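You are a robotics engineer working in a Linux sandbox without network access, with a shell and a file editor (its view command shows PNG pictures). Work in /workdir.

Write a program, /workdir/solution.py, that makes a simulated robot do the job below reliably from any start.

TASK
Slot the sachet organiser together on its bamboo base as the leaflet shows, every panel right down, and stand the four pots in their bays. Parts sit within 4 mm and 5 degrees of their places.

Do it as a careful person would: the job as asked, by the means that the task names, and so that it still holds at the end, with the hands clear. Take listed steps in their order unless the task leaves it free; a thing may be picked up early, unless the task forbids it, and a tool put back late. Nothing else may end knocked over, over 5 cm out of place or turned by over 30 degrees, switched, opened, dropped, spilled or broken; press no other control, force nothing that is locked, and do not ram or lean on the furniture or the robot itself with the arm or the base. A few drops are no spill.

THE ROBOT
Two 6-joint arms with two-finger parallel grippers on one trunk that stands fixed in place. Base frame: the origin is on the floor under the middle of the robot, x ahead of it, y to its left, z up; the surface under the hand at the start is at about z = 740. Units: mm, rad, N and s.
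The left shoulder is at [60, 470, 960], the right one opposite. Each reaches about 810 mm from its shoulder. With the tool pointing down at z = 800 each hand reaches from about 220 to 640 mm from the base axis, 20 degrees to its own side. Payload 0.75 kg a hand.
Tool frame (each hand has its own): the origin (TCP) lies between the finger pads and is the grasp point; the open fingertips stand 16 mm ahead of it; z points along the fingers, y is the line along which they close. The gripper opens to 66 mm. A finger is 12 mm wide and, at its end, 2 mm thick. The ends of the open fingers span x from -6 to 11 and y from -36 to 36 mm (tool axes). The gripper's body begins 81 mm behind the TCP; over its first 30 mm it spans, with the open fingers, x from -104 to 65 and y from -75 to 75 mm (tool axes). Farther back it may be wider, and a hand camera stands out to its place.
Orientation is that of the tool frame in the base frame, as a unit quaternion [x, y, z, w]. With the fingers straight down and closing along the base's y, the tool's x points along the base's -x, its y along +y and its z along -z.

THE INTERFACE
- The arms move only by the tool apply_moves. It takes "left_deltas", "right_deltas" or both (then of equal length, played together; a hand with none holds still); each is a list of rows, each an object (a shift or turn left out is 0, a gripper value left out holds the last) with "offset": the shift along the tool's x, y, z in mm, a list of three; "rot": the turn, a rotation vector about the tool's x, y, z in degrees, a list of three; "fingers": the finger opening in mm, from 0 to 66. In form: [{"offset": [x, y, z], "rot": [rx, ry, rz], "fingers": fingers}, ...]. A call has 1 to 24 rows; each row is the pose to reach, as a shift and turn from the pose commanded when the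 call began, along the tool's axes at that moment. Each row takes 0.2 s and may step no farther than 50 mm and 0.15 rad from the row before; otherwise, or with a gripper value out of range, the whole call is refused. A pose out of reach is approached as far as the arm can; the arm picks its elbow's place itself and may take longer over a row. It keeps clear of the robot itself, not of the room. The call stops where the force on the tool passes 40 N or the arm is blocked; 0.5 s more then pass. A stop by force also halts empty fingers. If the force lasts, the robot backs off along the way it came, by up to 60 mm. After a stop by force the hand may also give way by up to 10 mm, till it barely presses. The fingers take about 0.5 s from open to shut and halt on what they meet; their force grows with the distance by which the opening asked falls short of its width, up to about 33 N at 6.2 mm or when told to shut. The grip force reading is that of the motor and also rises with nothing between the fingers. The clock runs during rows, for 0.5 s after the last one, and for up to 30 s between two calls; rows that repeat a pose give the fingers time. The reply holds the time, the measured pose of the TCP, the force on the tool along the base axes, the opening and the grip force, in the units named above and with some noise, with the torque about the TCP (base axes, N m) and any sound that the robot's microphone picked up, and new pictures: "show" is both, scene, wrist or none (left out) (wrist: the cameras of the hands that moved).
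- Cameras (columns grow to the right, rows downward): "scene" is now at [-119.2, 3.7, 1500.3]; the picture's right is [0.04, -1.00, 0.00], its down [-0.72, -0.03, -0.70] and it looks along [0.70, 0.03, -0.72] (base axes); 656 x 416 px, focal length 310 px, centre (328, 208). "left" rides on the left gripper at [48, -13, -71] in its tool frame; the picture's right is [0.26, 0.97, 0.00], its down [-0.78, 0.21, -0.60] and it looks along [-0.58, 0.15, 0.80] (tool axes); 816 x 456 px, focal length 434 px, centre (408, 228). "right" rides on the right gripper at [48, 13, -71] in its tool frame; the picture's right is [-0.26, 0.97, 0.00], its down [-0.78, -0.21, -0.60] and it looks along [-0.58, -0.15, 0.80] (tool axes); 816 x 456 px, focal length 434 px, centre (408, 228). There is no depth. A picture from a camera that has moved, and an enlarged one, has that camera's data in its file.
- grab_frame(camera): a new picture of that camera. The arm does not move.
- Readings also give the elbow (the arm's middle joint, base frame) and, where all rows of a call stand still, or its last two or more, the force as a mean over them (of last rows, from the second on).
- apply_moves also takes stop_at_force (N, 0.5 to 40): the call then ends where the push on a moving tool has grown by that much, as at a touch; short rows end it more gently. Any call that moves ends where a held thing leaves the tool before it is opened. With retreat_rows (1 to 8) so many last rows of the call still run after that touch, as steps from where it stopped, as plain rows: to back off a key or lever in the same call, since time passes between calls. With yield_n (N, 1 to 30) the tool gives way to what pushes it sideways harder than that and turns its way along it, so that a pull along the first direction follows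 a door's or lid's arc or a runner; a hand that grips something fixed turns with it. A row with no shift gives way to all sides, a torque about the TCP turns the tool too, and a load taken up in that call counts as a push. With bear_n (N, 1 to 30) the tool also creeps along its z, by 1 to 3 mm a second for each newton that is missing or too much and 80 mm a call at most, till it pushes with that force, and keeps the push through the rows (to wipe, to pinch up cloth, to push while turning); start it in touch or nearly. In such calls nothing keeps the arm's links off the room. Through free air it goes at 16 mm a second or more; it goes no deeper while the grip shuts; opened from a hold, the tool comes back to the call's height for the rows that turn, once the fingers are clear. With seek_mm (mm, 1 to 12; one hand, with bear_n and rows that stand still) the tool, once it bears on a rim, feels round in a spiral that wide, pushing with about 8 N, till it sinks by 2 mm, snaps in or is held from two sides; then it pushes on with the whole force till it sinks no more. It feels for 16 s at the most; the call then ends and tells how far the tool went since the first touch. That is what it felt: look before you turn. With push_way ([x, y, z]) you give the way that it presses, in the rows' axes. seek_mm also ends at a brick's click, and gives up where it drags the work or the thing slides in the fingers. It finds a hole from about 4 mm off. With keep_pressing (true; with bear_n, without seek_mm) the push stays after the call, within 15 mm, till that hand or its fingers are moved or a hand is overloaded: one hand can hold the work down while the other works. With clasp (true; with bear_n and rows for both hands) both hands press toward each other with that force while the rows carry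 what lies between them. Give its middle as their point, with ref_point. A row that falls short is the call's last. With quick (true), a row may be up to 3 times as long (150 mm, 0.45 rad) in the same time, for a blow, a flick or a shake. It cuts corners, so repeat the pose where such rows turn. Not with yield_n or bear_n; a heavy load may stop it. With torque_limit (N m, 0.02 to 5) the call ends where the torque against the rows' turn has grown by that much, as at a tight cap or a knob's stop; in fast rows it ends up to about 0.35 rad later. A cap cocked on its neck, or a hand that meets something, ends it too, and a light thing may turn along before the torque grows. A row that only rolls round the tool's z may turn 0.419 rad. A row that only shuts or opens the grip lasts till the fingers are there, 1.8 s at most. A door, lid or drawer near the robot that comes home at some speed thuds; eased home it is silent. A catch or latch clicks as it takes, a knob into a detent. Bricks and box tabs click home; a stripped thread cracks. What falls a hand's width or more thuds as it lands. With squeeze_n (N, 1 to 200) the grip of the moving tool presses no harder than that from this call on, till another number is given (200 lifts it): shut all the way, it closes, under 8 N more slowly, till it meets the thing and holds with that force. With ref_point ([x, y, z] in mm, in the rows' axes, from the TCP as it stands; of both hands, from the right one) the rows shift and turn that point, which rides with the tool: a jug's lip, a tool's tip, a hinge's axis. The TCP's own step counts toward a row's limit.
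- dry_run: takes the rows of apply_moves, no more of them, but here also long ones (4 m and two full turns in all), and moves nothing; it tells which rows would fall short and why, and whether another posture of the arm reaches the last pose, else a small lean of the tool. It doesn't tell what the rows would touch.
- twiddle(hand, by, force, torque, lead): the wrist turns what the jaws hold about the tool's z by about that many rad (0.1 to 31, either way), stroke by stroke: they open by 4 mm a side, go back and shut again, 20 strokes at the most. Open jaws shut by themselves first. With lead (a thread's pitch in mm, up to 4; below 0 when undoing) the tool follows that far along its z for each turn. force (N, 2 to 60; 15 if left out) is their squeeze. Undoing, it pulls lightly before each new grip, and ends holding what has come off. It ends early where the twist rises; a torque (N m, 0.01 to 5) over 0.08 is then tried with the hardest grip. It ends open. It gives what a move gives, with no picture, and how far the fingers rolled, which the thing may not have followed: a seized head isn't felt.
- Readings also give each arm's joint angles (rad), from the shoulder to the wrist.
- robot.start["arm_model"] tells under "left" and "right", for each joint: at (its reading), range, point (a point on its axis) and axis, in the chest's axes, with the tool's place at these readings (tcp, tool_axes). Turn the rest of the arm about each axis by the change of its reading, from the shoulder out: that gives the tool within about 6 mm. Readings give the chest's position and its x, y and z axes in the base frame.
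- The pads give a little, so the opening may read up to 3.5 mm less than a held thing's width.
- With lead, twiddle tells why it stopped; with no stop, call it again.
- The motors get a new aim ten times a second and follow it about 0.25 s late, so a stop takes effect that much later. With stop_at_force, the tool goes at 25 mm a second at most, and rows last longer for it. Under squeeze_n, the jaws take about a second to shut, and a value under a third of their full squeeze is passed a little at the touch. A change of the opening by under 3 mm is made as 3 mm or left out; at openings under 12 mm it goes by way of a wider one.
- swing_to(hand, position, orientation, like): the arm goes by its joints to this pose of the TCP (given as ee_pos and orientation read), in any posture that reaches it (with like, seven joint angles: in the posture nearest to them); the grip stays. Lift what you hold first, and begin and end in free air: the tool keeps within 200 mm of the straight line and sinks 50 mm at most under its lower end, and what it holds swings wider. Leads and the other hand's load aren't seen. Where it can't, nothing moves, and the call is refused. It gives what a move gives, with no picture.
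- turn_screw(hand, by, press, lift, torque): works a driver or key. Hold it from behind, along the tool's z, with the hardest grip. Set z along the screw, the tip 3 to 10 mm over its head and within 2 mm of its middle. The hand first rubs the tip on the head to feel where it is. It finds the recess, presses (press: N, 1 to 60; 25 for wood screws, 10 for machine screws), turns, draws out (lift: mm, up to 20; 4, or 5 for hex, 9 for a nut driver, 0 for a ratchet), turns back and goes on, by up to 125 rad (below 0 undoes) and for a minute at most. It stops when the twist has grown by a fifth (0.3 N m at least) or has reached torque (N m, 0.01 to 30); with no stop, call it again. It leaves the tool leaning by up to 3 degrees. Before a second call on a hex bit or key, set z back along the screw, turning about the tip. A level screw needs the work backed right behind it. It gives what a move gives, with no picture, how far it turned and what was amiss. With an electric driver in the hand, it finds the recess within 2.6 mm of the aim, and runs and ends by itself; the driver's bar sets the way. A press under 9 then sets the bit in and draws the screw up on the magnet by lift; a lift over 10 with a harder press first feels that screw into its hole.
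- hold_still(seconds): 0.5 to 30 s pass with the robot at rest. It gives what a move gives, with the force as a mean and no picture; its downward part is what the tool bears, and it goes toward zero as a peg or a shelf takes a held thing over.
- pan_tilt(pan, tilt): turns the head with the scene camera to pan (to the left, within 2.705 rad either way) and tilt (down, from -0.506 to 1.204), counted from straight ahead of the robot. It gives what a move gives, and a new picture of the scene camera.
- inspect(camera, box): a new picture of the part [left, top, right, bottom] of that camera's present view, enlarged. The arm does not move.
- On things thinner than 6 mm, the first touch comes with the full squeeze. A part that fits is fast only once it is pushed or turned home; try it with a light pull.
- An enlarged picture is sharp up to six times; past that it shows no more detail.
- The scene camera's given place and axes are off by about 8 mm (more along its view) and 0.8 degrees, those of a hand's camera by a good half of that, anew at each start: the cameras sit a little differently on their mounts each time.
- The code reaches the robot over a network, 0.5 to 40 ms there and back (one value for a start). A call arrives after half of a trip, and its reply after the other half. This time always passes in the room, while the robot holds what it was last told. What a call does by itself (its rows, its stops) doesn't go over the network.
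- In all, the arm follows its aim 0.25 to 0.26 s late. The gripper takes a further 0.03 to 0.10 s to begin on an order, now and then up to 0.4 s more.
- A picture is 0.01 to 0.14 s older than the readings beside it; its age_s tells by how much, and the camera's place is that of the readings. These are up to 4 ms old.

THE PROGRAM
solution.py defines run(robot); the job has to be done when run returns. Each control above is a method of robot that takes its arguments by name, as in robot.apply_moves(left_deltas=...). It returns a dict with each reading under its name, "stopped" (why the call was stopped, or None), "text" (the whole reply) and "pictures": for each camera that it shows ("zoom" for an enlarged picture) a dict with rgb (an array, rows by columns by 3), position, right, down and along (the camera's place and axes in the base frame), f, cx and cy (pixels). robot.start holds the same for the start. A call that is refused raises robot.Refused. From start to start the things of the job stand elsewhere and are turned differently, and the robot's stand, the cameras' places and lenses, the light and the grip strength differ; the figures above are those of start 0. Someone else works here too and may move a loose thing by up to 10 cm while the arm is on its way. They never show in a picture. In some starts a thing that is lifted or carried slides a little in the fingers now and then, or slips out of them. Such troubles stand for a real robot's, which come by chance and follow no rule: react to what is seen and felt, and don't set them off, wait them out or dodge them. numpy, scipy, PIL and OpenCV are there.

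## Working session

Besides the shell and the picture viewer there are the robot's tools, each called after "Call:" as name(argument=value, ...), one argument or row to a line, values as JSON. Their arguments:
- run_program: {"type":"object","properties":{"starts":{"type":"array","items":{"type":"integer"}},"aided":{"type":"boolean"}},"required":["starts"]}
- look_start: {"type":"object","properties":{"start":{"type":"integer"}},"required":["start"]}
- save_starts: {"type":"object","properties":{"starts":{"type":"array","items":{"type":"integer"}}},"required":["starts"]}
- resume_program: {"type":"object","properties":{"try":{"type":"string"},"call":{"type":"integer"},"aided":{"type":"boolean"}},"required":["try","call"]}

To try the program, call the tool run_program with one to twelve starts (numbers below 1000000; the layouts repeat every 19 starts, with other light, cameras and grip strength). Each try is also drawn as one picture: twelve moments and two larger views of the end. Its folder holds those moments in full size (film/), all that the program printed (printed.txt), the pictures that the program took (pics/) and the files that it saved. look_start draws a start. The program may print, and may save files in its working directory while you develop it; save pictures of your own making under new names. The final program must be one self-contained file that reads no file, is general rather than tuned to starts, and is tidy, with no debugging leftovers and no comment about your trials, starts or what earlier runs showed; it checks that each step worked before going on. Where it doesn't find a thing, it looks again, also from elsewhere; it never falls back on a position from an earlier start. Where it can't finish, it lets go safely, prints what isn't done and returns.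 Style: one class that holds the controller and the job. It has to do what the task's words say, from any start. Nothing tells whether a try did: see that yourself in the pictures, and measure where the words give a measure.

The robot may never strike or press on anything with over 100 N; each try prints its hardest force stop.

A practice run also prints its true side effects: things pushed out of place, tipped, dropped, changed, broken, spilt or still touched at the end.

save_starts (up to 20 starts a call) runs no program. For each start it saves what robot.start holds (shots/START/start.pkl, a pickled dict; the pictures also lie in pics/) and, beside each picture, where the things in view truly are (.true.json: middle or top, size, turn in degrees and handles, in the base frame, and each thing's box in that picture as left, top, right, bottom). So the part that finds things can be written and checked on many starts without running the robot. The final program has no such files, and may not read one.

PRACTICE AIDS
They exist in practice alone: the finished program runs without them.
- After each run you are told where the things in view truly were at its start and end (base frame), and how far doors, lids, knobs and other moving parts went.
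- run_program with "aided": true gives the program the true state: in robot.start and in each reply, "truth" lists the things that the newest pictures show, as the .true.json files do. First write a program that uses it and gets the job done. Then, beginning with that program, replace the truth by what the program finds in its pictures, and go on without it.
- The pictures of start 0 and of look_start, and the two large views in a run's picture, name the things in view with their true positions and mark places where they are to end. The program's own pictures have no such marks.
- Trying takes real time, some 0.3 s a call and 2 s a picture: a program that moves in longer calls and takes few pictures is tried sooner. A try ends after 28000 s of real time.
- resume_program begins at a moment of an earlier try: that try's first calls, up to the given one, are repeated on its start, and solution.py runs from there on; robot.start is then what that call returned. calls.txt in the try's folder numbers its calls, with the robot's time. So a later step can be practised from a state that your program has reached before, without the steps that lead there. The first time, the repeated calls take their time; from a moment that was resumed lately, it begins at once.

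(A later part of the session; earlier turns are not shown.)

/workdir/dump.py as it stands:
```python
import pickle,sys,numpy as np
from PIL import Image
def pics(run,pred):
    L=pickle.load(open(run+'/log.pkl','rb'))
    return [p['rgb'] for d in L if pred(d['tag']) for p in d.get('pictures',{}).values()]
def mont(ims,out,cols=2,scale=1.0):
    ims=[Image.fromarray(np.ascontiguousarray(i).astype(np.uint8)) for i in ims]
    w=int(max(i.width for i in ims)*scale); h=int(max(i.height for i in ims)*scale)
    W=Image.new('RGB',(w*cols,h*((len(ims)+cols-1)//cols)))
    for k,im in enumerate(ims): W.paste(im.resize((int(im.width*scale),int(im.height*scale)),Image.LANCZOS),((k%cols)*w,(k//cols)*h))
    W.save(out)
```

```bash
cd /workdir; cat src/f_look.py src/g_path.py src/h_plan.py
```

```text
    # ------------------------------------------------------------------ looking

    def new_camera(self, name, parent):
        picture = self.robot.start["pictures"][name]
        camera = self.node(name, self.camera_pose(picture), parent)
        camera.lens = Record(camera=camera, f=picture["f"], centre=np.array([picture["cx"], picture["cy"]]),
                             size=np.array(np.shape(picture["rgb"])[1::-1]))
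        return camera

    def snap(self, camera, points=None, margin=25.0):
        """A new view from a camera, enlarged round the points if some are given."""
        if points is None:
            self.take_reading(self.robot.grab_frame(camera=camera.name))
            return self.as_view(self.reading["pictures"][camera.name], camera)
        lens = camera.lens
        pixel, depth = self.project(lens, points)
        extent = np.ptp(pixel, axis=0) + 2 * margin * lens.f / depth.min()
        size = lens.size * np.clip((extent / lens.size).max(), 1 / 6, 1)
        corner = np.clip((pixel.min(axis=0) + pixel.max(axis=0) - size) / 2, 0, lens.size - size)
        self.take_reading(self.robot.inspect(camera=camera.name, box=[int(v) for v in (*corner, *corner + size)]))
        return self.as_view(self.reading["pictures"]["zoom"], camera)

    def colour_maps(self, view):
        """For each colour, how much of each pixel's neighbourhood has it; the light is judged by the table."""
        chroma, light = self.chroma(view.rgb), view.rgb.mean(axis=2)
        spots = np.array(list(product(range(-250, 100, 15), range(-450, 450, 15), [0])))
        column, row = np.clip(self.project(view, transform(self.table.T, spots))[0], 0, view.size - 1).astype(int).T
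        bright = light[row, column] > 0.7 * np.percentile(light[row, column], 75)
        row, column = row[bright], column[bright]
        bare = np.argsort(chroma[row, column] @ [1, -1])[len(row) // 20:len(row) // 2]
        chroma += CHROMA["table"] - np.median(chroma[row[bare], column[bare]], axis=0)
        light /= np.median(light[row[bare], column[bare]])
        distances = [np.linalg.norm(chroma - np.clip(chroma @ hue / np.dot(hue, hue), 0.75, 1.8)[..., None] * hue,
                                    axis=2) for hue in CHROMA.values()]
        masks = {name: np.argmin(distances, axis=0) == k for k, name in enumerate(CHROMA)}
        masks["black"] = (masks["grey"] | masks["table"]) * np.clip((0.85 - light) / 0.2, 0, 1)
        masks["table"] &= light > 0.5
        return {name: cv2.GaussianBlur(mask.astype(np.float32), (0, 0), 1.2) for name, mask in masks.items()}

    def template(self, thing):
        """Points in a thing's frame, with the colour that the picture should show there, and their weight."""
        def ring(size):
            outline = np.c_[rectangle(*size), np.full(4, TABLE_Z - thing.T[2, 3])]
            return np.linspace(outline, np.roll(outline, 1, axis=0), 12, endpoint=False).reshape(-1, 3)

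        if thing is self.table:
            rings = [ring(np.array(TABLE_SIZE[:2]) + margin) for margin in (-30, 30)]
            return [(points[points[:, 0] < 0], "table", weight) for points, weight in zip(rings, (1, -1))]
        family, back = self.family(thing), inverse(thing.T)
        whole = transform(back, self.outline_of(family))
        middle, extent = np.r_[0, 0, whole[:, 2].mean()], np.abs(whole[:, :2]).max(axis=0)
        groups = [(ring(2.08 * extent + 20), "table", 0.7)]
        for colour in sorted({member.shape.colour for member in family}):
            points = transform(back, self.outline_of([m for m in family if m.shape.colour == colour]))
            points = points[np.linspace(0, len(points) - 1, 60).astype(int)]
            if colour != "black":
                points = middle + (points - middle) * np.r_[0.97 - 4 / extent, 0.9]
            groups.append((points, colour, 1.0))
        return groups

    def candidates(self, view, thing, count=3):
        """The places where the picture looks most like the thing, the likeliest first."""
        maps, template = self.colour_maps(view), self.template(thing)

        def rate(places, yaws):
            rows = []
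            for yaw in yaws:
                score = 0
                for points, colour, weight in template:
                    world = transform(pose(z=thing.T[2, 3], yaw=yaw), points) + (places @ np.eye(2, 3))[:, None]
                    pixel = self.project(view, world)[0].astype(np.float32) - 0.5
                    score = score + weight * cv2.remap(maps[colour], pixel, None, cv2.INTER_LINEAR).mean(axis=1)
                rows.append(np.c_[places, np.full(len(places), yaw), score])
            return np.vstack(rows)

        turn = 15 if thing is self.table else 45 if thing in self.pots else 60
        span = np.array([250, 250]) if thing is self.table else np.array(TABLE_SIZE[:2]) / 2 - 20
        places = transform(self.table.T, list(product(*(np.arange(-s, s, 14) for s in span), [0])))[:, :2]
        for other in self.things:
            if other.parent is None and other is not thing:
                places = places[self.distance_to(other.T, other.shape, places) > 20]
        rated, found = rate(places, heading(thing.T) + np.arange(-turn, turn, 10)), []
        for _ in range(count):
            best = rated[np.argmax(rated[:, 3])]
            rated = rated[np.linalg.norm(rated[:, :2] - best[:2], axis=1) > 40]
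            fine = rate(best[:2] + np.mgrid[-15:16:3, -15:16:3].reshape(2, -1).T, best[2] + np.arange(-24, 25, 3))
            found.append(fine[np.argmax(fine[:, 3])])
        return [pose(x, y, thing.T[2, 3], yaw) for x, y, yaw, _ in sorted(found, key=lambda f: -f[3])]

    @staticmethod
    def distance_to(T, shape, points):
        """How far points lie, seen from above, from the footprint of a board or pot placed at T."""
        local = (points[:, :2] - T[:2, 3]) @ T[:2, :2]
        return np.linalg.norm(np.maximum(np.abs(local) - shape.high[:2], 0), axis=1)

    @staticmethod
    def confirmed(result, things, share=0.6):
        """Whether enough of the things' edges were found where the model has them."""
        seen = [result.seen[thing] for thing in things]
        count = sum(s.count for s in seen)
        return count >= 30 and sum(s.share * s.count for s in seen) > share * count

    def find(self, thing):
        """Searches the table for a thing that stands on it; returns the close view that confirms it, or None."""
        before, family = thing.T, self.family(thing)
        for T in self.candidates(self.snap(self.head), thing):
            thing.T = T
            view = self.snap(self.head, self.outline_of(family))
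            fits = []
            for yaw in (0, 22, -22, 45) if thing in self.pots else (0,):
                thing.T = T @ pose(yaw=yaw)
                fits.append((self.fit([view], family, [(thing, spread(6, 6, yaw=6 if yaw else 3))], 50), thing.T))
            result, thing.T = max(fits, key=lambda fit: fit[0].score)
            if self.confirmed(result, family, 0.5):
                self.things += [member for member in family if member not in self.things]
                return view
        thing.T = before
        return None

    def survey(self):
        """Finds the table and all on it, and calibrates the head's camera by them."""
        roots = [self.base, self.divider_holder, self.wall_holder, *self.pots]
        for pan, tilt in ((0.08, 0.82), (0.25, 0.75), (-0.1, 0.9)):
            self.take_reading(self.robot.pan_tilt(pan=pan, tilt=tilt))
            picture = self.reading["pictures"]["scene"]
            self.head.T, self.things = self.camera_pose(picture), []
            wide = self.as_view(picture, self.head)
            self.table.T = self.candidates(wide, self.table, 1)[0]
            self.fit([wide], [self.table], [(self.table, spread(20, 20, yaw=2)),
                                            (self.head, spread(5, 5, 12, 0.6, 0.6, 0.6))])
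            views = {}
            for root in roots + roots:
                view = None if root in views else self.find(root)
                if view:
                    views[root] = view
                    free = [(thing, spread(2, 2, yaw=1)) for thing in [self.table, *views]]
                    self.fit([wide, *views.values()], [self.table, *self.things],
                             free + [(self.head, spread(2, 2, 4, 0.2, 0.2, 0.2))], 3)
            if len(views) == len(roots):
                return
        raise Trouble("cannot find the " + ", ".join(root.name for root in roots if root not in views))

    # ------------------------------------------------------------------ calibrating an arm

    def viewpoint(self, hand, target, yaw, tilt, height):
        """A tool pose at this height from which the hand's camera sees the target just beyond the fingertips."""
        T = downward(z=height, yaw=yaw, tilt=tilt)
        camera = T @ hand.camera.T
        ray = camera[:3, :3] @ [0, -0.2, 1]
        offset = target - camera[:3, 3]
        return self.within_reach(hand, shifted(T, offset - ray * offset[2] / ray[2]))

    def within_reach(self, hand, T):
        """The pose, drawn toward the shoulder if the arm would have to stretch for it."""
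        wrist = transform(T, hand.wrist) - hand.shoulder
        room = np.sqrt(max(EASY_REACH ** 2 - wrist[2] ** 2, 0)) / np.linalg.norm(wrist[:2])
        return shifted(T, np.r_[wrist[:2] * min(room - 1, 0), 0])

    def calibrate_camera(self, hand):
        """Finds where the camera sits on the hand from the outline of the fingers."""
        views = []
        for opening in (24, OPEN):
            self.set_fingers(hand, opening)
            views.append(self.snap(hand.camera))
            views[-1].extra = [self.node("finger", pose(y=side * hand.gap / 2), hand.tool, self.finger_shape(side))
                               for side in (1, -1)]
        before = hand.camera.T
        result = self.fit(views, [], [(hand.camera, spread(3.5, 3.5, 5, 0.3, 0.3, 0.3))], 100)
        if not self.confirmed(result, list(result.seen), 0.7):
            hand.camera.T = before
        return hand.camera.T is not before

    def calibrate(self, hand, holder):
        """Finds the errors of an arm's readings from pictures of the things in several postures."""
        sightings, camera_known = [], False
        for thing, swing, tilt in ((self.base, 0, 20), (self.base, 35, 10), (self.base, -35, 25), (self.base, 10, 0),
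                                   (holder, 25, 0), (holder, -25, 25), (holder, -60, 10)):
            target = thing.T[:3, 3]
            yaw = np.degrees(np.arctan2(*(target - hand.shoulder)[1::-1])) + swing * SIDE[hand.name]
            self.travel(hand, self.viewpoint(hand, target, yaw, tilt, TABLE_Z + 235))
            camera_known = camera_known or self.calibrate_camera(hand)
            doubt = spread(5, 5, 3, 1.2, 1.2, 1.2) if len(sightings) > 1 else spread(12, 12, 4, 2, 2, 2.5)
            result = self.fit([self.snap(hand.camera)], [self.table, *self.things], [(hand.tool, doubt)], 150)
            if camera_known and self.confirmed(result, [self.table, *self.things], 0.65):
                noise = result.cov[hand.tool] + spread(0.5, 0.5, 0.5, 0.08, 0.08, 0.08) ** 2
                sightings.append((hand.q, inverse(hand.tool.T), np.linalg.inv(np.linalg.cholesky(noise))))
                self.explain(hand, sightings)
        if len(sightings) < 3:
            raise Trouble(f"the {hand.name} hand's camera does not show the parts")

    def explain(self, hand, sightings):
        """Sets the arm's errors to those that best explain where its tool was seen."""
        def residuals(scaled):
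            self.set_errors(hand, ARM_ERROR_MEAN + ARM_ERROR_SPREAD * scaled)
            return np.concatenate([scaled] + [weight @ to_twist(back @ self.tool_at(hand, q))
                                              for q, back, weight in sightings])

        residuals(least_squares(residuals, np.zeros(18), loss="soft_l1", f_scale=2.0, max_nfev=15).x)
        hand.tool.T = self.tool_at(hand, hand.q)

    # ------------------------------------------------------------------ keeping clear

    @staticmethod
    def hand_hulls(opening):
        """The fingers and the body of a hand as convex sets of points in the tool's frame."""
        fingers = [(np.array(part) + [0, opening / 2, 0]) * [1, side, 1] for part in FINGER_HULLS for side in (1, -1)]
        return fingers + [np.array(list(product(*box)), float) for box in HAND_BOXES]

    @staticmethod
    def clearance(hulls, poses, obstacles):
        """The least distance from the hulls, at any of the poses, to the table and the obstacles' points."""
        least = min(transform(T, hull)[:, 2].min() for T in poses for hull in hulls) - TABLE_Z
        faces = [ConvexHull(hull).equations for hull in hulls]
        for T in poses:
            points = transform(inverse(T), obstacles)
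            for hull, face in zip(hulls, faces):
                near = points[((points > hull.min(axis=0) - 40) & (points < hull.max(axis=0) + 40)).all(axis=1)]
                if len(near):
                    least = min(least, (near @ face[:, :3].T + face[:, 3]).max(axis=1).min())
        return min(least, 40)

    def obstacles(self, hand, *ignored):
        """Points on all that the hand must not touch: the things, and the other hand with what it holds."""
        other = self.hands[OTHER[hand.name]]
        corners = transform(other.tool.T, np.vstack(self.hand_hulls(other.gap)))
        things = [thing for thing in self.things if thing is not hand.held and thing not in ignored]
        return np.vstack([self.outline_of(things), corners, np.linspace(*other.links[1:], 12)])

    def travel(self, hand, T, fingers=None):
        """Takes the tool and what it holds to T, as high over the things on the way as is needed."""
        hand.correction = np.eye(4)
        start, goal = self.tool_at(hand, hand.aim), self.reachable(hand, T)
        if np.abs(goal - hand.aim).max() < 0.03 and not hand.held:
            return
        hulls, obstacles = self.hand_hulls(OPEN), self.obstacles(hand)
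        if hand.held:
            hulls.append(transform(hand.held.T, hand.held.shape.corners))
        enough = min(25, self.clearance(hulls, [start, T], obstacles) - 3)
        routes = []
        for rise in (None, 0, 40, 80, 120, 170):
            corners = [hand.aim, goal]
            if rise is not None:
                level = min(start[2, 3], T[2, 3]) + rise + 30
                above = [shifted(end, [0, 0, max(level - end[2, 3], 0)]) for end in (start, T)]
                vias = [self.joints_for(hand, self.within_reach(hand, end)) for end in above]
                corners[1:1] = [q for q in vias if q is not None]
            poses = [self.tool_at(hand, q) for a, b in zip(corners, corners[1:])
                     for q in np.linspace(a, b, 3 + int(np.abs(b - a).max() / 0.05))]
            routes.append((self.clearance(hulls, poses, obstacles), corners))
            if routes[-1][0] >= enough:
                break
        room, corners = max(routes, key=lambda route: route[0])
        if room < min(enough, 5):
            raise Trouble(f"the {hand.name} hand finds no free way")
        self.follow(hand, corners, 24 if hand.held else 36, fingers)

    def park(self, hand):
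        """Takes a hand out of the other's way and out of the head's view."""
        self.travel(hand, downward(290, SIDE[hand.name] * 560, TABLE_Z + 380))

    # ------------------------------------------------------------------ planning

    def seats(self, part):
        """The poses, in the base's frame, at which a part is in its place."""
        if part in self.dividers:
            return [pose((self.dividers.index(part) - 2) * PITCH, yaw=90)]
        if part in self.pots:
            x = (self.pots.index(part) - 1.5) * PITCH
            return [pose(x, PITCH / 2, yaw=yaw) for yaw in range(0, 360, 90)]
        return [pose(0, WALLS[part.name.split()[0]][1], yaw=yaw) for yaw in (0, 180)]

    def holds(self, part):
        """The ways to hold a part: tool poses in its frame, each with its cost."""
        def tips_at(x, z, tilt):
            return downward(x, 0, z, 0, tilt) @ pose(z=-FINGERTIP)

        if part is self.base:
            return [(pose(k * PITCH, yaw=90) @ tips_at(x, 5, tilt), tilt / 10 + np.hypot(x, k * PITCH) / 60)
                    for k, x, tilt in product((-1.5, -0.5, 0.5, 1.5), (0, -20, -40), (0, 10, 20))]
        if part in self.dividers:
            return [(downward(28, 0, self.divider_top(28) - 8, 0, tilt), abs(tilt - 15) / 20)
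                    for tilt in range(5, 50, 5)]
        if part in self.pots:
            return [(pose(yaw=yaw) @ tips_at(0, POT.height - 19, tilt), tilt / 30)
                    for yaw, tilt in product(range(0, 360, 90), range(0, 55, 10))]
        return [(tips_at(x, max(part.shape.high[1] - 25, 18), tilt), tilt / 30 + abs(x) / 20)
                for x, tilt in product((-12, -22, -31, -74), range(0, 50, 5))]

    def opening_for(self, part):
        return PITCH - 2 if part is self.base else OPEN if part in self.pots else 20.0

    def mouth_of(self, part):
        """How far above its seat a part is when it begins to enter."""
        return TAB[1] if part in self.dividers else WALLS["tall"][0] if part in self.pots else part.shape.high[1]

    def strain(self, hand, poses):
        """How awkward the poses are for an arm; infinite if one is out of reach."""
        worst = 0.0
        for T in poses:
            q = self.joints_for(hand, T)
            if q is None:
                return np.inf
            stretch = np.linalg.norm(transform(T, hand.wrist) - hand.shoulder)
            worst = max(worst, (max(stretch - 520, 250 - stretch, 0) / 35) ** 2 + (q[3] / 1.2) ** 2 + (q[5] / 2) ** 2)
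        return worst

    def plan(self, part, goals, hands, rise=40.0):
        """The easiest way to take a part from where it is to one of the goals, or None."""
        start, options = self.place_of(part), []
        for hand, (hold, cost) in product(hands, self.holds(part)):
            taking = self.strain(hand, [start @ hold, shifted(start @ hold, [0, 0, 50])])
            for goal in goals if taking < np.inf else ():
                putting = self.strain(hand, [goal @ hold, shifted(goal @ hold, [0, 0, rise])])
                if putting < np.inf:
                    options.append(Record(hand=hand, hold=hold, goal=goal, cost=cost + 0.5 * taking + putting))
        hulls, best = self.hand_hulls(self.opening_for(part)), None
        everything, others = self.outline_of(self.things), self.outline_of(set(self.things) - {part})
        for way in sorted(options, key=lambda way: way.cost):
            if best and way.cost > best.cost:
                break
            room = min(self.clearance(hulls, [start @ way.hold], everything),
                       self.clearance(hulls, [way.goal @ way.hold], others))
            way.cost += max(6 - room, 0) / 2
            if room > 1 and (not best or way.cost < best.cost):
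                best = way
        return best

    def on_table(self, points, margin):
        return (np.abs(transform(inverse(self.table.T), points)[..., :2]) < self.table.shape.high[:2] - margin).all(-1)

    def base_track(self, goal):
        """Poses of the base on its straight way to a goal."""
        return [between(self.base.T, goal, share) for share in np.linspace(0, 1, 5)]

    def room_for_base(self, poses, things):
        points = self.outline_of(things)
        return min(self.distance_to(T, self.base.shape, points).min() for T in poses)

    def base_goal(self):
        """Where the base should stand so that the arms reach all its slots without stretching."""
        tasks = ((self.left, pose(2 * PITCH, 28, 95, 90) @ downward(tilt=22)),
                 (self.right, pose(25, PITCH, 170, 180) @ downward(tilt=25)),
                 (self.right, pose(20, -PITCH, 80, 180) @ downward(tilt=12)))
        wrists = [(transform(T, hand.wrist), hand.shoulder) for hand, T in tasks]
        holders, options = [self.divider_holder, self.wall_holder], []
        for dx, dy, turn in product(range(-220, 30, 10), range(-120, 130, 10), range(-48, 24, 4)):
            T = shifted(self.base.T @ pose(yaw=turn), [dx, dy, 0])
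            if abs(heading(T) + 90) < 25:
                stretch = np.array([np.linalg.norm(transform(T, wrist) - shoulder) for wrist, shoulder in wrists])
                cost = (np.maximum(stretch - 540, 0) ** 2).sum() / 400 + np.hypot(dx, dy) / 150 + abs(turn) / 30
                options.append((cost, T))
        passing = min(12, self.room_for_base([self.base.T], holders) - 2)
        for _, T in sorted(options, key=lambda option: option[0]):
            if (self.on_table(transform(T, self.base.shape.corners), 8).all()
                    and self.room_for_base([T], holders) > 18
                    and self.room_for_base(self.base_track(T), holders) > passing):
                return T
        return self.base.T

    def spare_places(self, pot, track, hands):
        """Free spots on the table for a pot, off the base's track; first those near it and the hands."""
        places = np.array(list(product(range(200, 700, 10), range(-650, 650, 10), [TABLE_Z])))
        places = places[self.on_table(places, 42)]
        taken = [(thing.T, thing.shape) for thing in self.things if thing.parent is None and thing is not pot]
        room = np.min([self.distance_to(T, shape, places)
                       for T, shape in taken + [(T, self.base.shape) for T in track]], axis=0)
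        cost = np.linalg.norm(places - pot.T[:3, 3], axis=1) / 300 + (np.maximum(105 - room, 0) / 30) ** 2
        cost += ~self.on_table(places, 55) * 0.5 + np.maximum(places[:, 0] - 480, 0) / 40
        for hand in hands:
            cost += (np.maximum(np.linalg.norm((places - hand.shoulder)[:, :2], axis=1) - 520, 0) / 60) ** 2
        return [pose(*places[k]) for k in np.argsort(cost) if room[k] > 55][:120:3]

    def effort(self, hand, pot, T, rise=40.0):
        """The least cost at which a hand can hold a pot at T and above it."""
        return min(cost + self.strain(hand, [T @ hold, shifted(T @ hold, [0, 0, rise])])
                   for hold, cost in self.holds(pot))

    def bay_effort(self, hand, pot, base):
        return self.effort(hand, pot, base @ self.seats(pot)[0], self.mouth_of(pot) + HOVER)
```

```bash
cd /workdir; cat src/i_move.py; cat devrun.py x3.py mk.py dev.py
```

```text
    # ------------------------------------------------------------------ checking by sight

    def look(self, cameras, things, free, points, guesses=24):
        """Fits the things to close views of the points, and corrects the hands that took part."""
        hands = [hand for hand in self.hands.values() if hand.camera in cameras]
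        views = [self.snap(camera, points) for camera in cameras]
        loose = [(hand.tool, spread(1, 1, 1, 0.25, 0.25, 0.25)) for hand in hands]
        result = self.fit(views, things, free + loose, guesses)
        for hand in hands:
            hand.correction = hand.tool.T @ inverse(self.tool_at(hand, hand.q)) @ hand.correction
        return result

    def locate(self, hand, root):
        """Refines the place of a thing on the table with the hand's camera."""
        before, family = root.T, self.family(root)
        result = self.look([hand.camera, self.head], family, [(root, spread(4, 4, yaw=2))], self.outline_of(family), 60)
        if not self.confirmed(result, family, 0.5):
            root.T = before
            raise Trouble(f"the {root.name} is not where it was")

    def watch(self, hand):
        """Takes a hand to where it looks at the base from its own side."""
        yaws = heading(self.base.T) + 90 - SIDE[hand.name] * np.arange(65, 115, 5)
        poses = [self.viewpoint(hand, self.base.T[:3, 3], yaw, 38, TABLE_Z + 200) for yaw in yaws]
        costs = [self.strain(hand, [T]) + k / 4 for k, T in enumerate(poses)]
        self.travel(hand, poses[np.argmin(costs)], OPEN)

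    @staticmethod
    def slack_in_grip(part, *sigmas):
        """The spread of a held part about the fingers' pads, in the part's own frame."""
        return np.array([to_twist(inverse(part.T) @ from_twist(twist) @ part.T) for twist in spread(*sigmas).T]).T

    # ------------------------------------------------------------------ taking and putting

    def approach(self, way, part):
        """Brings the open hand over a part and returns the pose at which to grip it."""
        hand = way.hand
        self.travel(hand, shifted(self.place_of(part) @ way.hold, [0, 0, 50]), OPEN)
        self.locate(hand, part.parent or part)
        grip = self.place_of(part) @ way.hold
        self.glide(hand, shifted(grip, [0, 0, 42]), fingers=self.opening_for(part))
        self.settle(hand, shifted(grip, [0, 0, 42]), 2)
        self.glide(hand, grip, pace=6)
        return grip

    def grip(self, hand, part, width):
        self.set_fingers(hand, 0)
        if not width - 4 < hand.gap < width + 1.5 or hand.gap < 1.5:
            raise Trouble(f"the {hand.name} hand did not get hold of the {part.name}")
        self.attach(part, hand.tool)
        hand.held = part

    def take(self, way, part):
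        """Picks a part up and lifts it clear of what it stood in."""
        hand = way.hand
        grip = self.approach(way, part)
        self.settle(hand, grip, 2)
        self.grip(hand, part, POT.width if part in self.pots else PANEL)
        part.T = from_twist(to_twist(part.T @ way.hold) * [1, 0, 1, 0, 1, 0]) @ inverse(way.hold)
        self.glide(hand, shifted(grip, [0, 0, 40]), pace=6)

    def let_go(self, hand, parent):
        """Eases the hand's push, opens it and lifts it off the part, which now rides on the parent."""
        part, hand.held = hand.held, None
        hand.aim, hand.lag = hand.q, np.zeros(6)
        self.attach(part, parent)
        self.set_fingers(hand, hand.gap + 3)
        self.set_fingers(hand, self.opening_for(part))
        self.glide(hand, shifted(hand.tool.T, [0, 0, 45]), pace=6)

    def stand_upright(self, thing, height):
        thing.T = pose(*thing.T[:2, 3], height, heading(thing.T))

    def carry(self, hand, goal, height):
        """Takes the held part to this height over a goal."""
        self.travel(hand, shifted(goal, [0, 0, height]) @ inverse(hand.held.T))

    def shift_pot(self, pot, hand, taker, track):
        """Stands a pot on a free part of the table, off the track and where the taker reaches it."""
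        for place in self.spare_places(pot, track, {hand, taker}):
            facing = np.degrees(np.arctan2(*(place[:3, 3] - taker.shoulder)[1::-1]))
            goals = [place @ pose(yaw=facing + yaw) for yaw in range(0, 360, 90)]
            way = self.effort(taker, pot, goals[0]) < 6 and self.plan(pot, goals, [hand])
            if way:
                break
        else:
            raise Trouble(f"there is no room to stand the {pot.name} aside")
        self.park(self.hands[OTHER[hand.name]])
        self.take(way, pot)
        self.carry(hand, way.goal, 30)
        self.glide(hand, shifted(way.goal, [0, 0, -3]) @ inverse(pot.T), pace=4)
        self.let_go(hand, None)
        self.stand_upright(pot, TABLE_Z)
        self.locate(hand, pot)

    def feel_for_groove(self, hand, entry, point):
        """Dips a point that rides on the tool into a groove, a little to either side if it meets the rim.

        At the pose entry the point is in the groove's mouth. Returns the sideways shift at which it went in.
        """
        across = entry[:3, 1]
        for side in (0, 0.8, -0.8, 0, 1.6, -1.6):
            above = shifted(entry, side * across + [0, 0, 3.5])
            self.glide(hand, above, pace=3)
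            self.settle(hand, above, 0.6, point, (1, 1, 0.3))
            self.glide(hand, shifted(entry, side * across - [0, 0, 6.5]), pace=1.2)
            offset = transform(hand.tool.T, point) - transform(entry, point)
            if offset[2] < -2.8:
                return offset @ across * across
        self.glide(hand, shifted(entry, [0, 0, HOVER]), pace=3)
        raise Trouble(f"the {hand.name} hand does not find the groove")

    def draw_base(self, goal):
        """Slides the base to the goal with a fingertip in each of two grooves."""
        way = self.plan(self.base, [goal], self.hands.values())
        if not way:
            raise Trouble("no hand reaches the base")
        hand, height = way.hand, self.base.T[2, 3]
        self.park(self.hands[OTHER[hand.name]])
        self.feel_for_groove(hand, shifted(self.approach(way, self.base), [0, 0, -5]), (0, 0, FINGERTIP))
        self.grip(hand, self.base, PITCH - GROOVE[0])
        aim = goal
        for _ in range(3):
            self.glide(hand, aim @ inverse(self.base.T), pace=5)
            miss = to_twist(inverse(self.place_of(self.base)) @ goal) * [1, 1, 0, 0, 0, 1]
            if np.abs(miss * [1, 1, 0, 0, 0, 150]).max() < 3:
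                break
            aim = aim @ from_twist(miss)
        self.let_go(hand, None)
        self.stand_upright(self.base, height)
        self.locate(hand, self.base)

    # ------------------------------------------------------------------ slotting together

    def misfit(self, part, seat):
        """How far a part's corners lie from where they belong: the most upward, and the most sideways."""
        corners = part.shape.corners
        offsets = transform(inverse(self.base.T @ seat) @ self.place_of(part), corners) - corners
        return offsets[:, 2].max(), np.linalg.norm(offsets[:, :2], axis=1).max()

    def sight(self, hand, part, seat):
        """Measures how the held part lies in the fingers and over the base."""
        cameras = [hand.camera, self.hands[OTHER[hand.name]].camera, self.head]
        things = self.family(self.base) + [part]
        free = [(self.base, spread(2, 2, yaw=1)), (part, self.slack_in_grip(part, 2.5, 0.3, 2.5, 0.5, 2, 0.4))]
        points = np.vstack([self.outline_of([part]), transform(self.base.T @ seat, rectangle(150, 130) @ np.eye(2, 3))])
        result = self.look(cameras, things, free, points, 60)
        if not self.confirmed(result, [self.base]):
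            raise Trouble("the base is not where it was")
        if not self.confirmed(result, [part], 0.5):
            raise Trouble(f"the {part.name} is not seen in the hand")

    def slot_divider(self, hand, part, seat):
        """Puts the tab's rear corner in its groove and then lowers the rest."""
        corner = np.array([TAB[0] / 2 - TAB[2], 0, -TAB[1]])

        def tool(depth, lean=5.0):
            T = pose(*corner + [-0.5 * lean, 0, TAB[1] - depth], pitch=lean) @ pose(*-corner)
            return self.base.T @ seat @ T @ inverse(part.T)

        self.travel(hand, tool(-HOVER))
        self.sight(hand, part, seat)
        side = self.feel_for_groove(hand, tool(0), transform(part.T, corner))
        self.glide(hand, *[shifted(T, side) for T in (tool(7), tool(8, 0), tool(TAB[1] + 6, 0))], pace=2)

    def lower_in(self, hand, part, seat):
        """Lowers a wall or a pot straight into its place."""
        def tool(height):
            return self.base.T @ shifted(seat, [0, 0, height]) @ inverse(part.T)

        mouth = self.mouth_of(part)
        self.travel(hand, tool(mouth + HOVER))
        self.sight(hand, part, seat)
        self.glide(hand, tool(mouth + 6), pace=3)
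        self.settle(hand, tool(mouth + 6), 0.8, part.T[:3, 3], (1, 1, 0.3))
        self.glide(hand, tool(-5), pace=4)

    def put_in(self, part):
        goals = [self.base.T @ seat for seat in self.seats(part)]
        way = self.plan(part, goals, self.hands.values(), self.mouth_of(part) + HOVER)
        if not way:
            raise Trouble(f"no hand can take the {part.name} to its place")
        hand, seat = way.hand, inverse(self.base.T) @ way.goal
        self.watch(self.hands[OTHER[hand.name]])
        self.take(way, part)
        for _ in range(4):
            (self.slot_divider if part in self.dividers else self.lower_in)(hand, part, seat)
            self.sight(hand, part, seat)
            height, aside = self.misfit(part, seat)
            if height < 2.5:
                break
            self.glide(hand, shifted(hand.tool.T, [0, 0, max(self.mouth_of(part) + HOVER - height, 10)]), pace=4)
        else:
            raise Trouble(f"the {part.name} does not go down")
        self.let_go(hand, self.base)
        part.T = seat

    # ------------------------------------------------------------------ the job

    def prepare(self):
        for hand in self.hands.values():
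            self.take_command(hand)
        for hand in self.hands.values():
            self.park(hand)
        self.survey()
        for hand, holder in ((self.left, self.divider_holder), (self.right, self.wall_holder)):
            self.calibrate(hand, holder)
            self.park(hand)

    def arrange(self):
        """Stands the pots where they are wanted and draws the base within reach of both hands."""
        goal = self.base_goal()
        track = self.base_track(goal)
        for pot in sorted(self.pots, key=lambda pot: self.room_for_base(track, [pot])):
            near = [hand for hand in self.hands.values() if self.plan(pot, [pot.T], [hand])]
            if not near:
                raise Trouble(f"no hand reaches the {pot.name}")
            hand = min(self.hands.values(), key=lambda hand: self.bay_effort(hand, pot, goal) + 5 * (hand not in near))
            if hand not in near:
                self.shift_pot(pot, near[0], hand, ())
            if self.room_for_base(track, [pot]) < 25:
                self.shift_pot(pot, hand, hand, track)
        self.draw_base(goal)

    def pots_in_turn(self):
        """The pots, that with the most awkward bay first, while no other stands in the hand's way."""
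        return sorted(self.pots, key=lambda pot: -min(self.bay_effort(hand, pot, self.base.T)
                                                      for hand in self.hands.values()
                                                      if self.effort(hand, pot, pot.T) < np.inf))

# ---------------------------------------------------------------- development wrapper
import sys, os, pickle, time, json, traceback
sys.path.insert(0,'/workdir')
from dev import draw
from PIL import Image
np.set_printoptions(precision=1,suppress=True,linewidth=200)
CFG=json.load(open('/workdir/cfg.json'))
class Proxy:
    def __init__(s,robot): s._r=robot; s.start=robot.start; s.Refused=robot.Refused; s.n=0; s.truth=robot.start.get('truth'); s.log=[]; s.t=robot.start.get('time_s',0)
    def __getattr__(s,k):
        f=getattr(s._r,k)
        def g(**kw):
            r=f(**kw); s.n+=1; s.t=r.get('time_s',s.t)
            if r.get('truth'): s.truth=r['truth']
            s.log.append((s.n,k,kw,{a:b for a,b in r.items() if a not in('pictures',)}))
            return r
        return g
class Pk(pickle.Pickler):
    def reducer_override(s,o):
        if type(o).__name__=='Record' and not isinstance(o,type): return (mkrec,(),dict(vars(o)))
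        return NotImplemented
import dev
dev.Record=Record; mkrec=dev.mkrec
class Dev(Organiser):
    nfit=0; tag=''
    def say(s,*a):
        with open('log.txt','a') as f: print('[%d %.0fs]'%(s.robot.n,s.robot.t),*a,file=f)
    def fit(s,views,things,free,guesses=24):
        r=super().fit(views,things,free,guesses); s.nfit+=1; s.last=r
        if s.tag and hasattr(r,'groups'):
            os.makedirs('ov',exist_ok=True)
            for k,v in enumerate(views): Image.fromarray(draw(s,v,r)).save('ov/%04d_%03d_%s_%s.jpg'%(s.robot.n,s.nfit,s.tag,v.camera.name),quality=88)
        return r
    def shares(s,r): return ' '.join('%s %.2f/%d'%(t.name.replace(' ','_'),v.share,v.count) for t,v in r.seen.items() if v.count)
    def save(s,name):
        d={k:v for k,v in vars(s).items() if k not in('robot','last')}; d['reading']={k:v for k,v in s.reading.items() if k!='pictures'}
        with open('ck_%s.pkl'%name,'wb') as f: Pk(f).dump((s.robot.n,d))
        s.say('checkpoint',name)
    @classmethod
    def make(cls,robot):
        p=Proxy(robot)
        if not CFG.get('resume'): return cls(p)
        s=cls.__new__(cls); p.n,d=pickle.load(open(CFG['resume'],'rb')); vars(s).update(d); s.robot=p; return s
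def run(robot):
    s=Test.make(robot)
    try: s.go()
    except Exception as e:
        s.say(traceback.format_exc()); s.save('end'); print('EXC',repr(e),'after',getattr(s,'stage',[''])[-1:])
    pickle.dump(s.robot.log,open('calls.pkl','wb'))
def tw(T): return to_twist(T)*[1,1,1,573,573,573]
class Test(Dev):
    def look(s,cameras,things,free,points,guesses=24):
        s.tag='look'; b=[n.T for n,_ in free]; hs=[h for h in s.hands.values() if h.camera in cameras]; tb=[h.tool.T for h in hs]
        r=super().look(cameras,things,free,points,guesses); s.tag=''
        s.say('look',*['%s %s'%(n.name[:6],tw(inverse(T)@n.T).round(1)) for (n,_),T in zip(free,b)],*['%s %s'%(h.name[0],tw(inverse(T)@h.tool.T).round(1)) for h,T in zip(hs,tb)],'|',' '.join('%.2f/%d'%(v.share,v.count) for v in r.seen.values())); return r
    def grip(s,hand,part,w):
        try: super().grip(hand,part,w)
        finally: s.say('grip',hand.name,part.name,hand.gap,s.reading[hand.name+'_grasp_force'])
    def misfit(s,part,seat):
        r=super().misfit(part,seat); s.say('  misfit',part.name,np.array(r),tw(inverse(s.base.T@seat)@s.place_of(part)),[s.reading[h+'_contact_force'] for h in HANDS if s.hands[h].held]); return r
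    def feel_for_groove(s,hand,entry,point):
        s.feel=(entry,point)
        try: return super().feel_for_groove(hand,entry,point)
        finally: s.feel=None
    def glide(s,hand,*poses,pace=8.0,fingers=None):
        super().glide(hand,*poses,pace=pace,fingers=fingers)
        if getattr(s,'feel',None) and pace<2:
            e,p=s.feel; d=transform(hand.tool.T,p)-transform(e,p); s.say('  peck side %.1f z %.1f'%(d@e[:3,1],d[2]),s.reading[hand.name+'_contact_force'])
    def take(s,way,part):
        s.say('TAKE',part.name,way.hand.name,'tilt %.0f'%np.degrees(np.arccos(-way.hold[2,2])),'x %.0f'%(way.hold@pose(z=16))[0,3],'cost %.1f'%way.cost); super().take(way,part)
    def true_rel(s):
        s.snap(s.head); T=s.robot.truth; b=[t for t in T if t['name']=='organiser base']
        if not b: return s.say('no base in truth')
        B=pose(*b[0]['centre'][:2],758,b[0]['yaw']); out=[]
        for t in T:
            p=transform(inverse(B),t['centre'])
            if abs(p[0])<150 and abs(p[1])<90 and t is not b[0]: out.append('%s%s y%d t%s'%(t['name'][:3],p.round(),(t['yaw']-b[0]['yaw']+45)%90-45,t.get('tilt')))
        s.say('TRUTH',*out)
    def go(s):
        st=vars(s).setdefault('stage',[])
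        def step(name,f,*a):
            if name not in st: f(*a); st.append(name); s.save(name)
        step('prepared',s.prepare); step('arranged',s.arrange)
        for k,p in enumerate(s.dividers+s.walls): step('p%d'%k,s.put_in,p); s.true_rel()
        for p in s.pots_in_turn(): step(p.name.split()[0],s.put_in,p); s.true_rel()
        for h in s.hands.values(): s.park(h)
        s.true_rel()
import sys,json
from dev import build
json.dump(dict(a.split('=') for a in sys.argv[2:]),open('/workdir/cfg.json','w'))
open('/workdir/solution.py','w').write(build()+(open('/workdir/devrun.py').read()+open(sys.argv[1]).read() if len(sys.argv)>1 else ''))
import importlib,sys,pickle,numpy as np,cv2,glob,json
np.set_printoptions(precision=2,suppress=True,linewidth=200)
from dump import mont
def build(parts=None):
    fs=sorted(glob.glob('/workdir/src/[a-z]_*.py'))
    if parts: fs=[f for f in fs if f.split('/')[-1][0] in parts]
    return ''.join(open(f).read() for f in fs)
def module(parts=None):
    import types
    m=types.ModuleType('sol'); open('/tmp/sol_dev.py','w').write(build(parts)); exec(compile(build(parts),'/tmp/sol_dev.py','exec'),m.__dict__); return m
def draw(o,view,res=None,things=None,gamma=0.7,S=1):
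    im=(255*(np.clip(view.rgb,0,255)/255)**gamma).astype(np.uint8)
    im=cv2.resize(im,None,fx=S,fy=S,interpolation=cv2.INTER_CUBIC)
    gs=[g for g in res.groups if g.view is view] if res else [o.visible_edges(view,t,o.robot_depth(view)) for t in things]
    for g in gs:
        p=o.project(view,g.points)[0]
        for k,q in enumerate(p):
            f=g.found[k] if res else True
            c=((0,200,255) if g.crease[k] else (0,255,0)) if f else ((255,0,255) if g.crease[k] else (255,0,0))
            cv2.circle(im,(int((q[0]*S-.5)*8),int((q[1]*S-.5)*8)),8,c,-1,cv2.LINE_AA,3)
    return im
def log(run): return pickle.load(open(f'/workdir/runs/{run}/log.pkl','rb'))
def mkrec(): return Record()
```

```bash
cd /workdir; for s in 0 1; do echo == $s; grep -n -A40 'checkpoint p4' runs/015_start$s/log.txt | cut -c1-260; done
```

```text
== 0
66:[298 460s] checkpoint p4
67-[299 460s] TRUTH org[123.   0.  42.] y0 t0 org[62. -1. 42.] y0 t0 org[ 0.  0. 42.] y0 t0 org[-62.   1.  42.] y0 t0 org[-124.    2.   42.] y0 t0
68-[300 466s] TAKE tall wall right tilt 35 x -12 cost 3.5
69-[303 469s] look wall h [-0.2 -0.2  0.   0.   0.   0.7] r [-0.5 -0.5 -0.2 -0.4  1.6  0.2] | 0.87/162 0.86/148 0.91/119 0.90/80
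70-[310 479s] grip right tall wall 3.1 33.0
71-[316 489s] look base [-0.2  0.1  0.   0.   0.  -0. ] tall w [ 0.9 -0.8 -0.3 -1.9  0.4 -0.5] l [ 0.  -0.2 -0.  -2.2  0.   1.8] r [-0.7  0.8 -1.1  2.7  1.1 -0.8] | 0.79/371 0.88/281 0.91/235 0.78/167 0.51/150 0.72/138 0.85/512
72-[326 503s] look base [ 0.1  0.1  0.   0.   0.  -0.5] tall w [-0.5  0.2  0.6  0.5 -3.7  0.6] l [-0.2  0.6  0.4  0.3  0.3  1.7] r [ 0.1 -0.6  1.4  2.2  1.4  1.2] | 0.71/433 0.69/268 0.82/268 0.78/280 0.84/198 0.83/139 0.77/350
73-[326 503s]   misfit tall wall [-0.   0.8] [-0.  -0.3 -0.6  1.7 -2.3  0.5] [[-2.4, -4.2, 7.1]]
74-[329 509s] checkpoint p5
75-[330 509s] TRUTH org[124.  -1.  42.] y0 t0 org[62.  0. 42.] y0 t0 org[ 0.  0. 42.] y0 t0 org[-62.   1.  42.] y0 t0 org[-124.    1.   42.] y-1 t0 tal[-0. 62. 46.] y0 t0
76-[330 509s] TAKE low wall right tilt 20 x -12 cost 2.5
77-[333 514s] look wall h [0.  0.2 0.  0.  0.  0.1] r [-0.7 -0.3 -0.2  1.1  1.7 -0.1] | 0.90/230 0.85/150 0.87/77
78-[344 529s] grip right low wall 3.1 33.3
79-[350 538s] look base [ 0.  -0.3  0.   0.   0.   0.4] low wa [ 0.6 -0.5  0.9 -3.   2.1 -3.6] l [-0.7  0.2 -0.4 -0.8  1.4  1.2] r [-0.6  0.4  0.1  1.   0.1 -1.3] | 0.77/663 0.77/227 0.86/221 0.76/196 0.71/98 0.72/109 0.81/207 0.80/430
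80-[362 555s] look base [-0.3  0.2  0.   0.   0.  -0.7] low wa [-0.8  0.1 -0.3  1.1  7.8  0.5] l [ 0.7  0.4  0.3 -0.6 -0.6  1.9] r [-0.3  0.2 -0.4  1.5 -1.6  2.9] | 0.87/726 0.77/264 0.81/205 0.68/213 0.82/131 0.83/125 0.70/215 0.78/312
81-[362 555s]   misfit low wall [1.5 0.8] [ 0.  -0.1  0.6 -0.6  3.7 -2.5] [[-1.2, -2.2, 8.0]]
82-[365 561s] checkpoint p6
83-[366 561s] TRUTH org[124.  -1.  42.] y-1 t0 org[62.  0. 42.] y0 t0 org[ 0.  0. 42.] y0 t0 org[-62.   1.  42.] y0 t0 org[-124.    1.   42.] y-1 t0 low[-1. -0. 34.] y0 t0 tal[-0. 62. 46.] y0 t0
84-[366 561s] TAKE notched wall right tilt 15 x -22 cost 3.8
85-[369 566s] look wall h [ 0.1 -0.2  0.   0.   0.  -0.9] r [ 0.  -0.3 -0.6 -0.3 -0.1  1.4] | 0.96/276 0.82/102
86-[383 586s] grip right notched wall 3.1 32.9
87-[389 595s] look base [2.8 0.3 0.  0.  0.  4.7] notche [-1.6 -0.7 -0.1 -4.5 17.3  0.7] l [-0.3 -0.2  0.2  0.2  0.   1.9] r [-0.2  1.2  0.5 -0.6 -2.7 -2.5] | 0.02/583 0.06/220 0.12/167 0.12/198 0.05/199 0.05/103 0.11/224 0.20/224 0.17/308
88-[389 595s] Traceback (most recent call last):
89-  File "solution.py", line 1352, in run
90-    try: s.go()
91-         ~~~~^^
92-  File "solution.py", line 1390, in go
93-    for k,p in enumerate(s.dividers+s.walls): step('p%d'%k,s.put_in,p); s.true_rel()
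94-                                              ~~~~^^^^^^^^^^^^^^^^^^^^
95-  File "solution.py", line 1388, in step
96-    if name not in st: f(*a); st.append(name); s.save(name)
97-                       ~^^^^
98-  File "solution.py", line 1263, in put_in
99-    (self.slot_divider if part in self.dividers else self.lower_in)(hand, part, seat)
100-    ~~~~~~~~~~~~~~~~~~~~~~~~~~~~~~~~~~~~~~~~~~~~~~~~~~~~~~~~~~~~~~~^^^^^^^^^^^^^^^^^^
101-  File "solution.py", line 1249, in lower_in
102-    self.sight(hand, part, seat)
103-    ~~~~~~~~~~^^^^^^^^^^^^^^^^^^
104-  File "solution.py", line 1225, in sight
105-    raise Trouble("the base is not where it was")
106-<run_path>.Trouble: the base is not where it was
== 1
67:[332 498s] checkpoint p4
68-[333 498s] TRUTH org[124.  -2.  42.] y-1 t0 org[63. -1. 42.] y0 t0 org[ 0. -0. 42.] y0 t0 org[-62.  -0.  42.] y0 t0 org[-124.   -0.   42.] y0 t0
69-[334 503s] TAKE tall wall right tilt 35 x -12 cost 3.4
70-[337 506s] look wall h [-0.1 -0.7  0.   0.   0.   0.5] r [-0.4  0.3 -0.5 -1.8 -0.7  0.2] | 1.00/156 0.85/144 0.95/139 0.90/82
71-[342 514s] grip right tall wall 3.2 28.8
72-[348 524s] look base [-0.3 -0.   0.   0.   0.   1.5] tall w [ 0.9 -0.5  1.  -1.8 -1.4 -0.5] l [-0.  -0.4  0.4 -0.8 -0.  -0.1] r [-0.3  0.6  0.7  1.4  0.9 -1.5] | 0.86/412 0.90/292 0.86/258 0.76/194 0.67/168 0.67/151 0.89/585
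73-[362 547s] Traceback (most recent call last):
74-  File "solution.py", line 1352, in run
75-    try: s.go()
76-         ~~~~^^
77-  File "solution.py", line 1390, in go
78-    for k,p in enumerate(s.dividers+s.walls): step('p%d'%k,s.put_in,p); s.true_rel()
79-                                              ~~~~^^^^^^^^^^^^^^^^^^^^
80-  File "solution.py", line 1388, in step
81-    if name not in st: f(*a); st.append(name); s.save(name)
82-                       ~^^^^
83-  File "solution.py", line 1263, in put_in
84-    (self.slot_divider if part in self.dividers else self.lower_in)(hand, part, seat)
85-    ~~~~~~~~~~~~~~~~~~~~~~~~~~~~~~~~~~~~~~~~~~~~~~~~~~~~~~~~~~~~~~~^^^^^^^^^^^^^^^^^^
86-  File "solution.py", line 1252, in lower_in
87-    self.glide(hand, tool(-5), pace=4)
88-    ~~~~~~~~~~^^^^^^^^^^^^^^^^^^^^^^^^
89-  File "solution.py", line 1372, in glide
90-    super().glide(hand,*poses,pace=pace,fingers=fingers)
91-    ~~~~~~~~~~~~~^^^^^^^^^^^^^^^^^^^^^^^^^^^^^^^^^^^^^^^
92-  File "solution.py", line 670, in glide
93-    self.follow(hand, [hand.aim] + corners, pace, fingers)
94-    ~~~~~~~~~~~^^^^^^^^^^^^^^^^^^^^^^^^^^^^^^^^^^^^^^^^^^^
95-  File "solution.py", line 657, in follow
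96-    self.drive(hand, np.array([np.interp(at, length, joint) for joint in path.T]).T, fingers)
97-    ~~~~~~~~~~^^^^^^^^^^^^^^^^^^^^^^^^^^^^^^^^^^^^^^^^^^^^^^^^^^^^^^^^^^^^^^^^^^^^^^^^^^^^^^^
98-  File "solution.py", line 645, in drive
99-    raise Trouble(f"the {hand.name} arm was stopped: {stopped}")
100-<run_path>.Trouble: the right arm was stopped: stopped in row 4 (right hand): the force on the tool passed its limit at 40 N (the readings are from after the stop); the commanded pose is now the measured one
101-
102-[362 547s] checkpoint end
```

```bash
cd /workdir; for s in 2 3; do echo == $s; grep -n -A20 'checkpoint p4' runs/015_start$s/log.txt | cut -c1-260; done; cat w2.py ovm.py; ls runs/015_start2/ov | tail -20
```

```text
== 2
66:[312 477s] checkpoint p4
67-[313 477s] TRUTH org[124.  -0.  42.] y0 t0 org[62. -0. 42.] y0 t0 org[ 0.  0. 42.] y0 t0 org[-61.   0.  42.] y0 t0 org[-124.    0.   42.] y0 t0
68-[314 481s] TAKE tall wall right tilt 35 x -12 cost 3.9
69-[317 484s] look wall h [-0.1 -0.   0.   0.   0.   0.7] r [ 0.  -0.9 -0.3 -1.2  0.4  0.1] | 0.99/170 0.90/155 0.96/136 0.95/80
70-[320 490s] grip right tall wall 3.5 20.8
71-[326 499s] look base [-0.1  0.3  0.   0.   0.  -1.2] tall w [ 1.2 -0.1  0.5  0.2 -5.1 -1.3] l [-0.2 -0.1  0.9  0.2 -0.8  0.7] r [-1.   0.6 -0.   1.9 -0.4 -1.8] | 0.87/412 0.92/259 0.90/269 0.84/195 0.68/174 0.61/165 0.89/584
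72-[340 519s] look base [-1.7  0.2  0.   0.   0.   5.5] tall w [-0.9  0.3 -0.4  4.6  2.7  0.2] l [ 0.3 -2.3  0.8 -4.  -0.6 -2.2] r [-0.  -0.3  0.7  0.9  0.1 -1.2] | 0.32/474 0.76/224 0.81/313 0.81/356 0.81/269 0.70/178 0.66/361
73-[340 519s] Traceback (most recent call last):
74-  File "solution.py", line 1352, in run
75-    try: s.go()
76-         ~~~~^^
77-  File "solution.py", line 1390, in go
78-    for k,p in enumerate(s.dividers+s.walls): step('p%d'%k,s.put_in,p); s.true_rel()
79-                                              ~~~~^^^^^^^^^^^^^^^^^^^^
80-  File "solution.py", line 1388, in step
81-    if name not in st: f(*a); st.append(name); s.save(name)
82-                       ~^^^^
83-  File "solution.py", line 1264, in put_in
84-    self.sight(hand, part, seat)
85-    ~~~~~~~~~~^^^^^^^^^^^^^^^^^^
86-  File "solution.py", line 1225, in sight
== 3
66:[278 451s] checkpoint p4
67-[279 451s] TRUTH org[124.  -0.  42.] y-1 t0 org[62. -0. 42.] y0 t0 org[ 1.  1. 42.] y0 t0 org[-62.   1.  42.] y0 t0 org[-124.    1.   42.] y0 t0
68-[280 456s] TAKE tall wall right tilt 35 x -74 cost 7.8
69-[283 460s] look wall h [-0.3 -0.4  0.   0.   0.   0.5] r [ 0.2 -0.1  0.2  0.2  0.1  1.4] | 0.95/166 0.84/175 0.90/123 0.90/96
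70-[291 471s] grip right tall wall 3.4 26.8
71-[297 481s] look base [-0.2  0.   0.   0.   0.  -0.2] tall w [ 1.1 -0.3  1.3 -0.5 -4.4 -0.5] l [-0.2 -0.9  1.1 -2.  -0.1  3. ] r [-1.1  1.9  0.4  2.1  2.  -1.7] | 0.81/345 0.82/289 0.87/284 0.77/212 0.62/160 0.77/146 0.76/572
72-[313 503s] look base [-1.7  0.9  0.   0.   0.   4.6] tall w [-1.6  1.1 -1.3  4.9  7.7  2. ] l [-0.2 -2.3 -0.  -4.6  0.5 -1.2] r [-0.3 -1.1  1.7 -0.1 -4.  -3. ] | 0.31/385 0.78/286 0.77/262 0.76/247 0.63/299 0.84/219 0.80/377
73-[313 503s] Traceback (most recent call last):
74-  File "solution.py", line 1352, in run
75-    try: s.go()
76-         ~~~~^^
77-  File "solution.py", line 1390, in go
78-    for k,p in enumerate(s.dividers+s.walls): step('p%d'%k,s.put_in,p); s.true_rel()
79-                                              ~~~~^^^^^^^^^^^^^^^^^^^^
80-  File "solution.py", line 1388, in step
81-    if name not in st: f(*a); st.append(name); s.save(name)
82-                       ~^^^^
83-  File "solution.py", line 1264, in put_in
84-    self.sight(hand, part, seat)
85-    ~~~~~~~~~~^^^^^^^^^^^^^^^^^^
86-  File "solution.py", line 1225, in sight
# load a checkpoint offline
from dev import *
import dev,time
m=module(); globals().update({k:v for k,v in vars(m).items() if k[:2]!='__'}); dev.Record=Record
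from PIL import Image
def load(run,name,cls=None):
    o=(cls or Organiser).__new__(cls or Organiser); n,d=pickle.load(open(f'/workdir/runs/{run}/ck_{name}.pkl','rb')); vars(o).update(d); o.n=n; return o
def calls(run): return pickle.load(open(f'/workdir/runs/{run}/calls.pkl','rb'))
import sys,glob,numpy as np
from dump import mont
from PIL import Image
run=sys.argv[1]; fs=[f for p in sys.argv[2].split(',') for f in sorted(glob.glob(f'/workdir/runs/{run}/ov/{p}*'))]
print([f.split('/')[-1] for f in fs])
mont([np.array(Image.open(f)) for f in fs],'/workdir/pics/m1.png',int(sys.argv[3]) if len(sys.argv)>3 else 2,float(sys.argv[4]) if len(sys.argv)>4 else 0.8)
0253_064_look_scene.jpg
0266_065_look_left.jpg
0266_065_look_right.jpg
0266_065_look_scene.jpg
0273_066_look_left.jpg
0273_066_look_scene.jpg
0295_067_look_left.jpg
0295_067_look_right.jpg
0295_067_look_scene.jpg
0309_068_look_left.jpg
0309_068_look_right.jpg
0309_068_look_scene.jpg
0317_069_look_right.jpg
0317_069_look_scene.jpg
0326_070_look_left.jpg
0326_070_look_right.jpg
0326_070_look_scene.jpg
0340_071_look_left.jpg
0340_071_look_right.jpg
0340_071_look_scene.jpg
```

```bash
cd /workdir; python3 ovm.py 015_start2 0326,0340 3 0.75
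```

```text
['0326_070_look_left.jpg', '0326_070_look_right.jpg', '0326_070_look_scene.jpg', '0340_071_look_left.jpg', '0340_071_look_right.jpg', '0340_071_look_scene.jpg']
```

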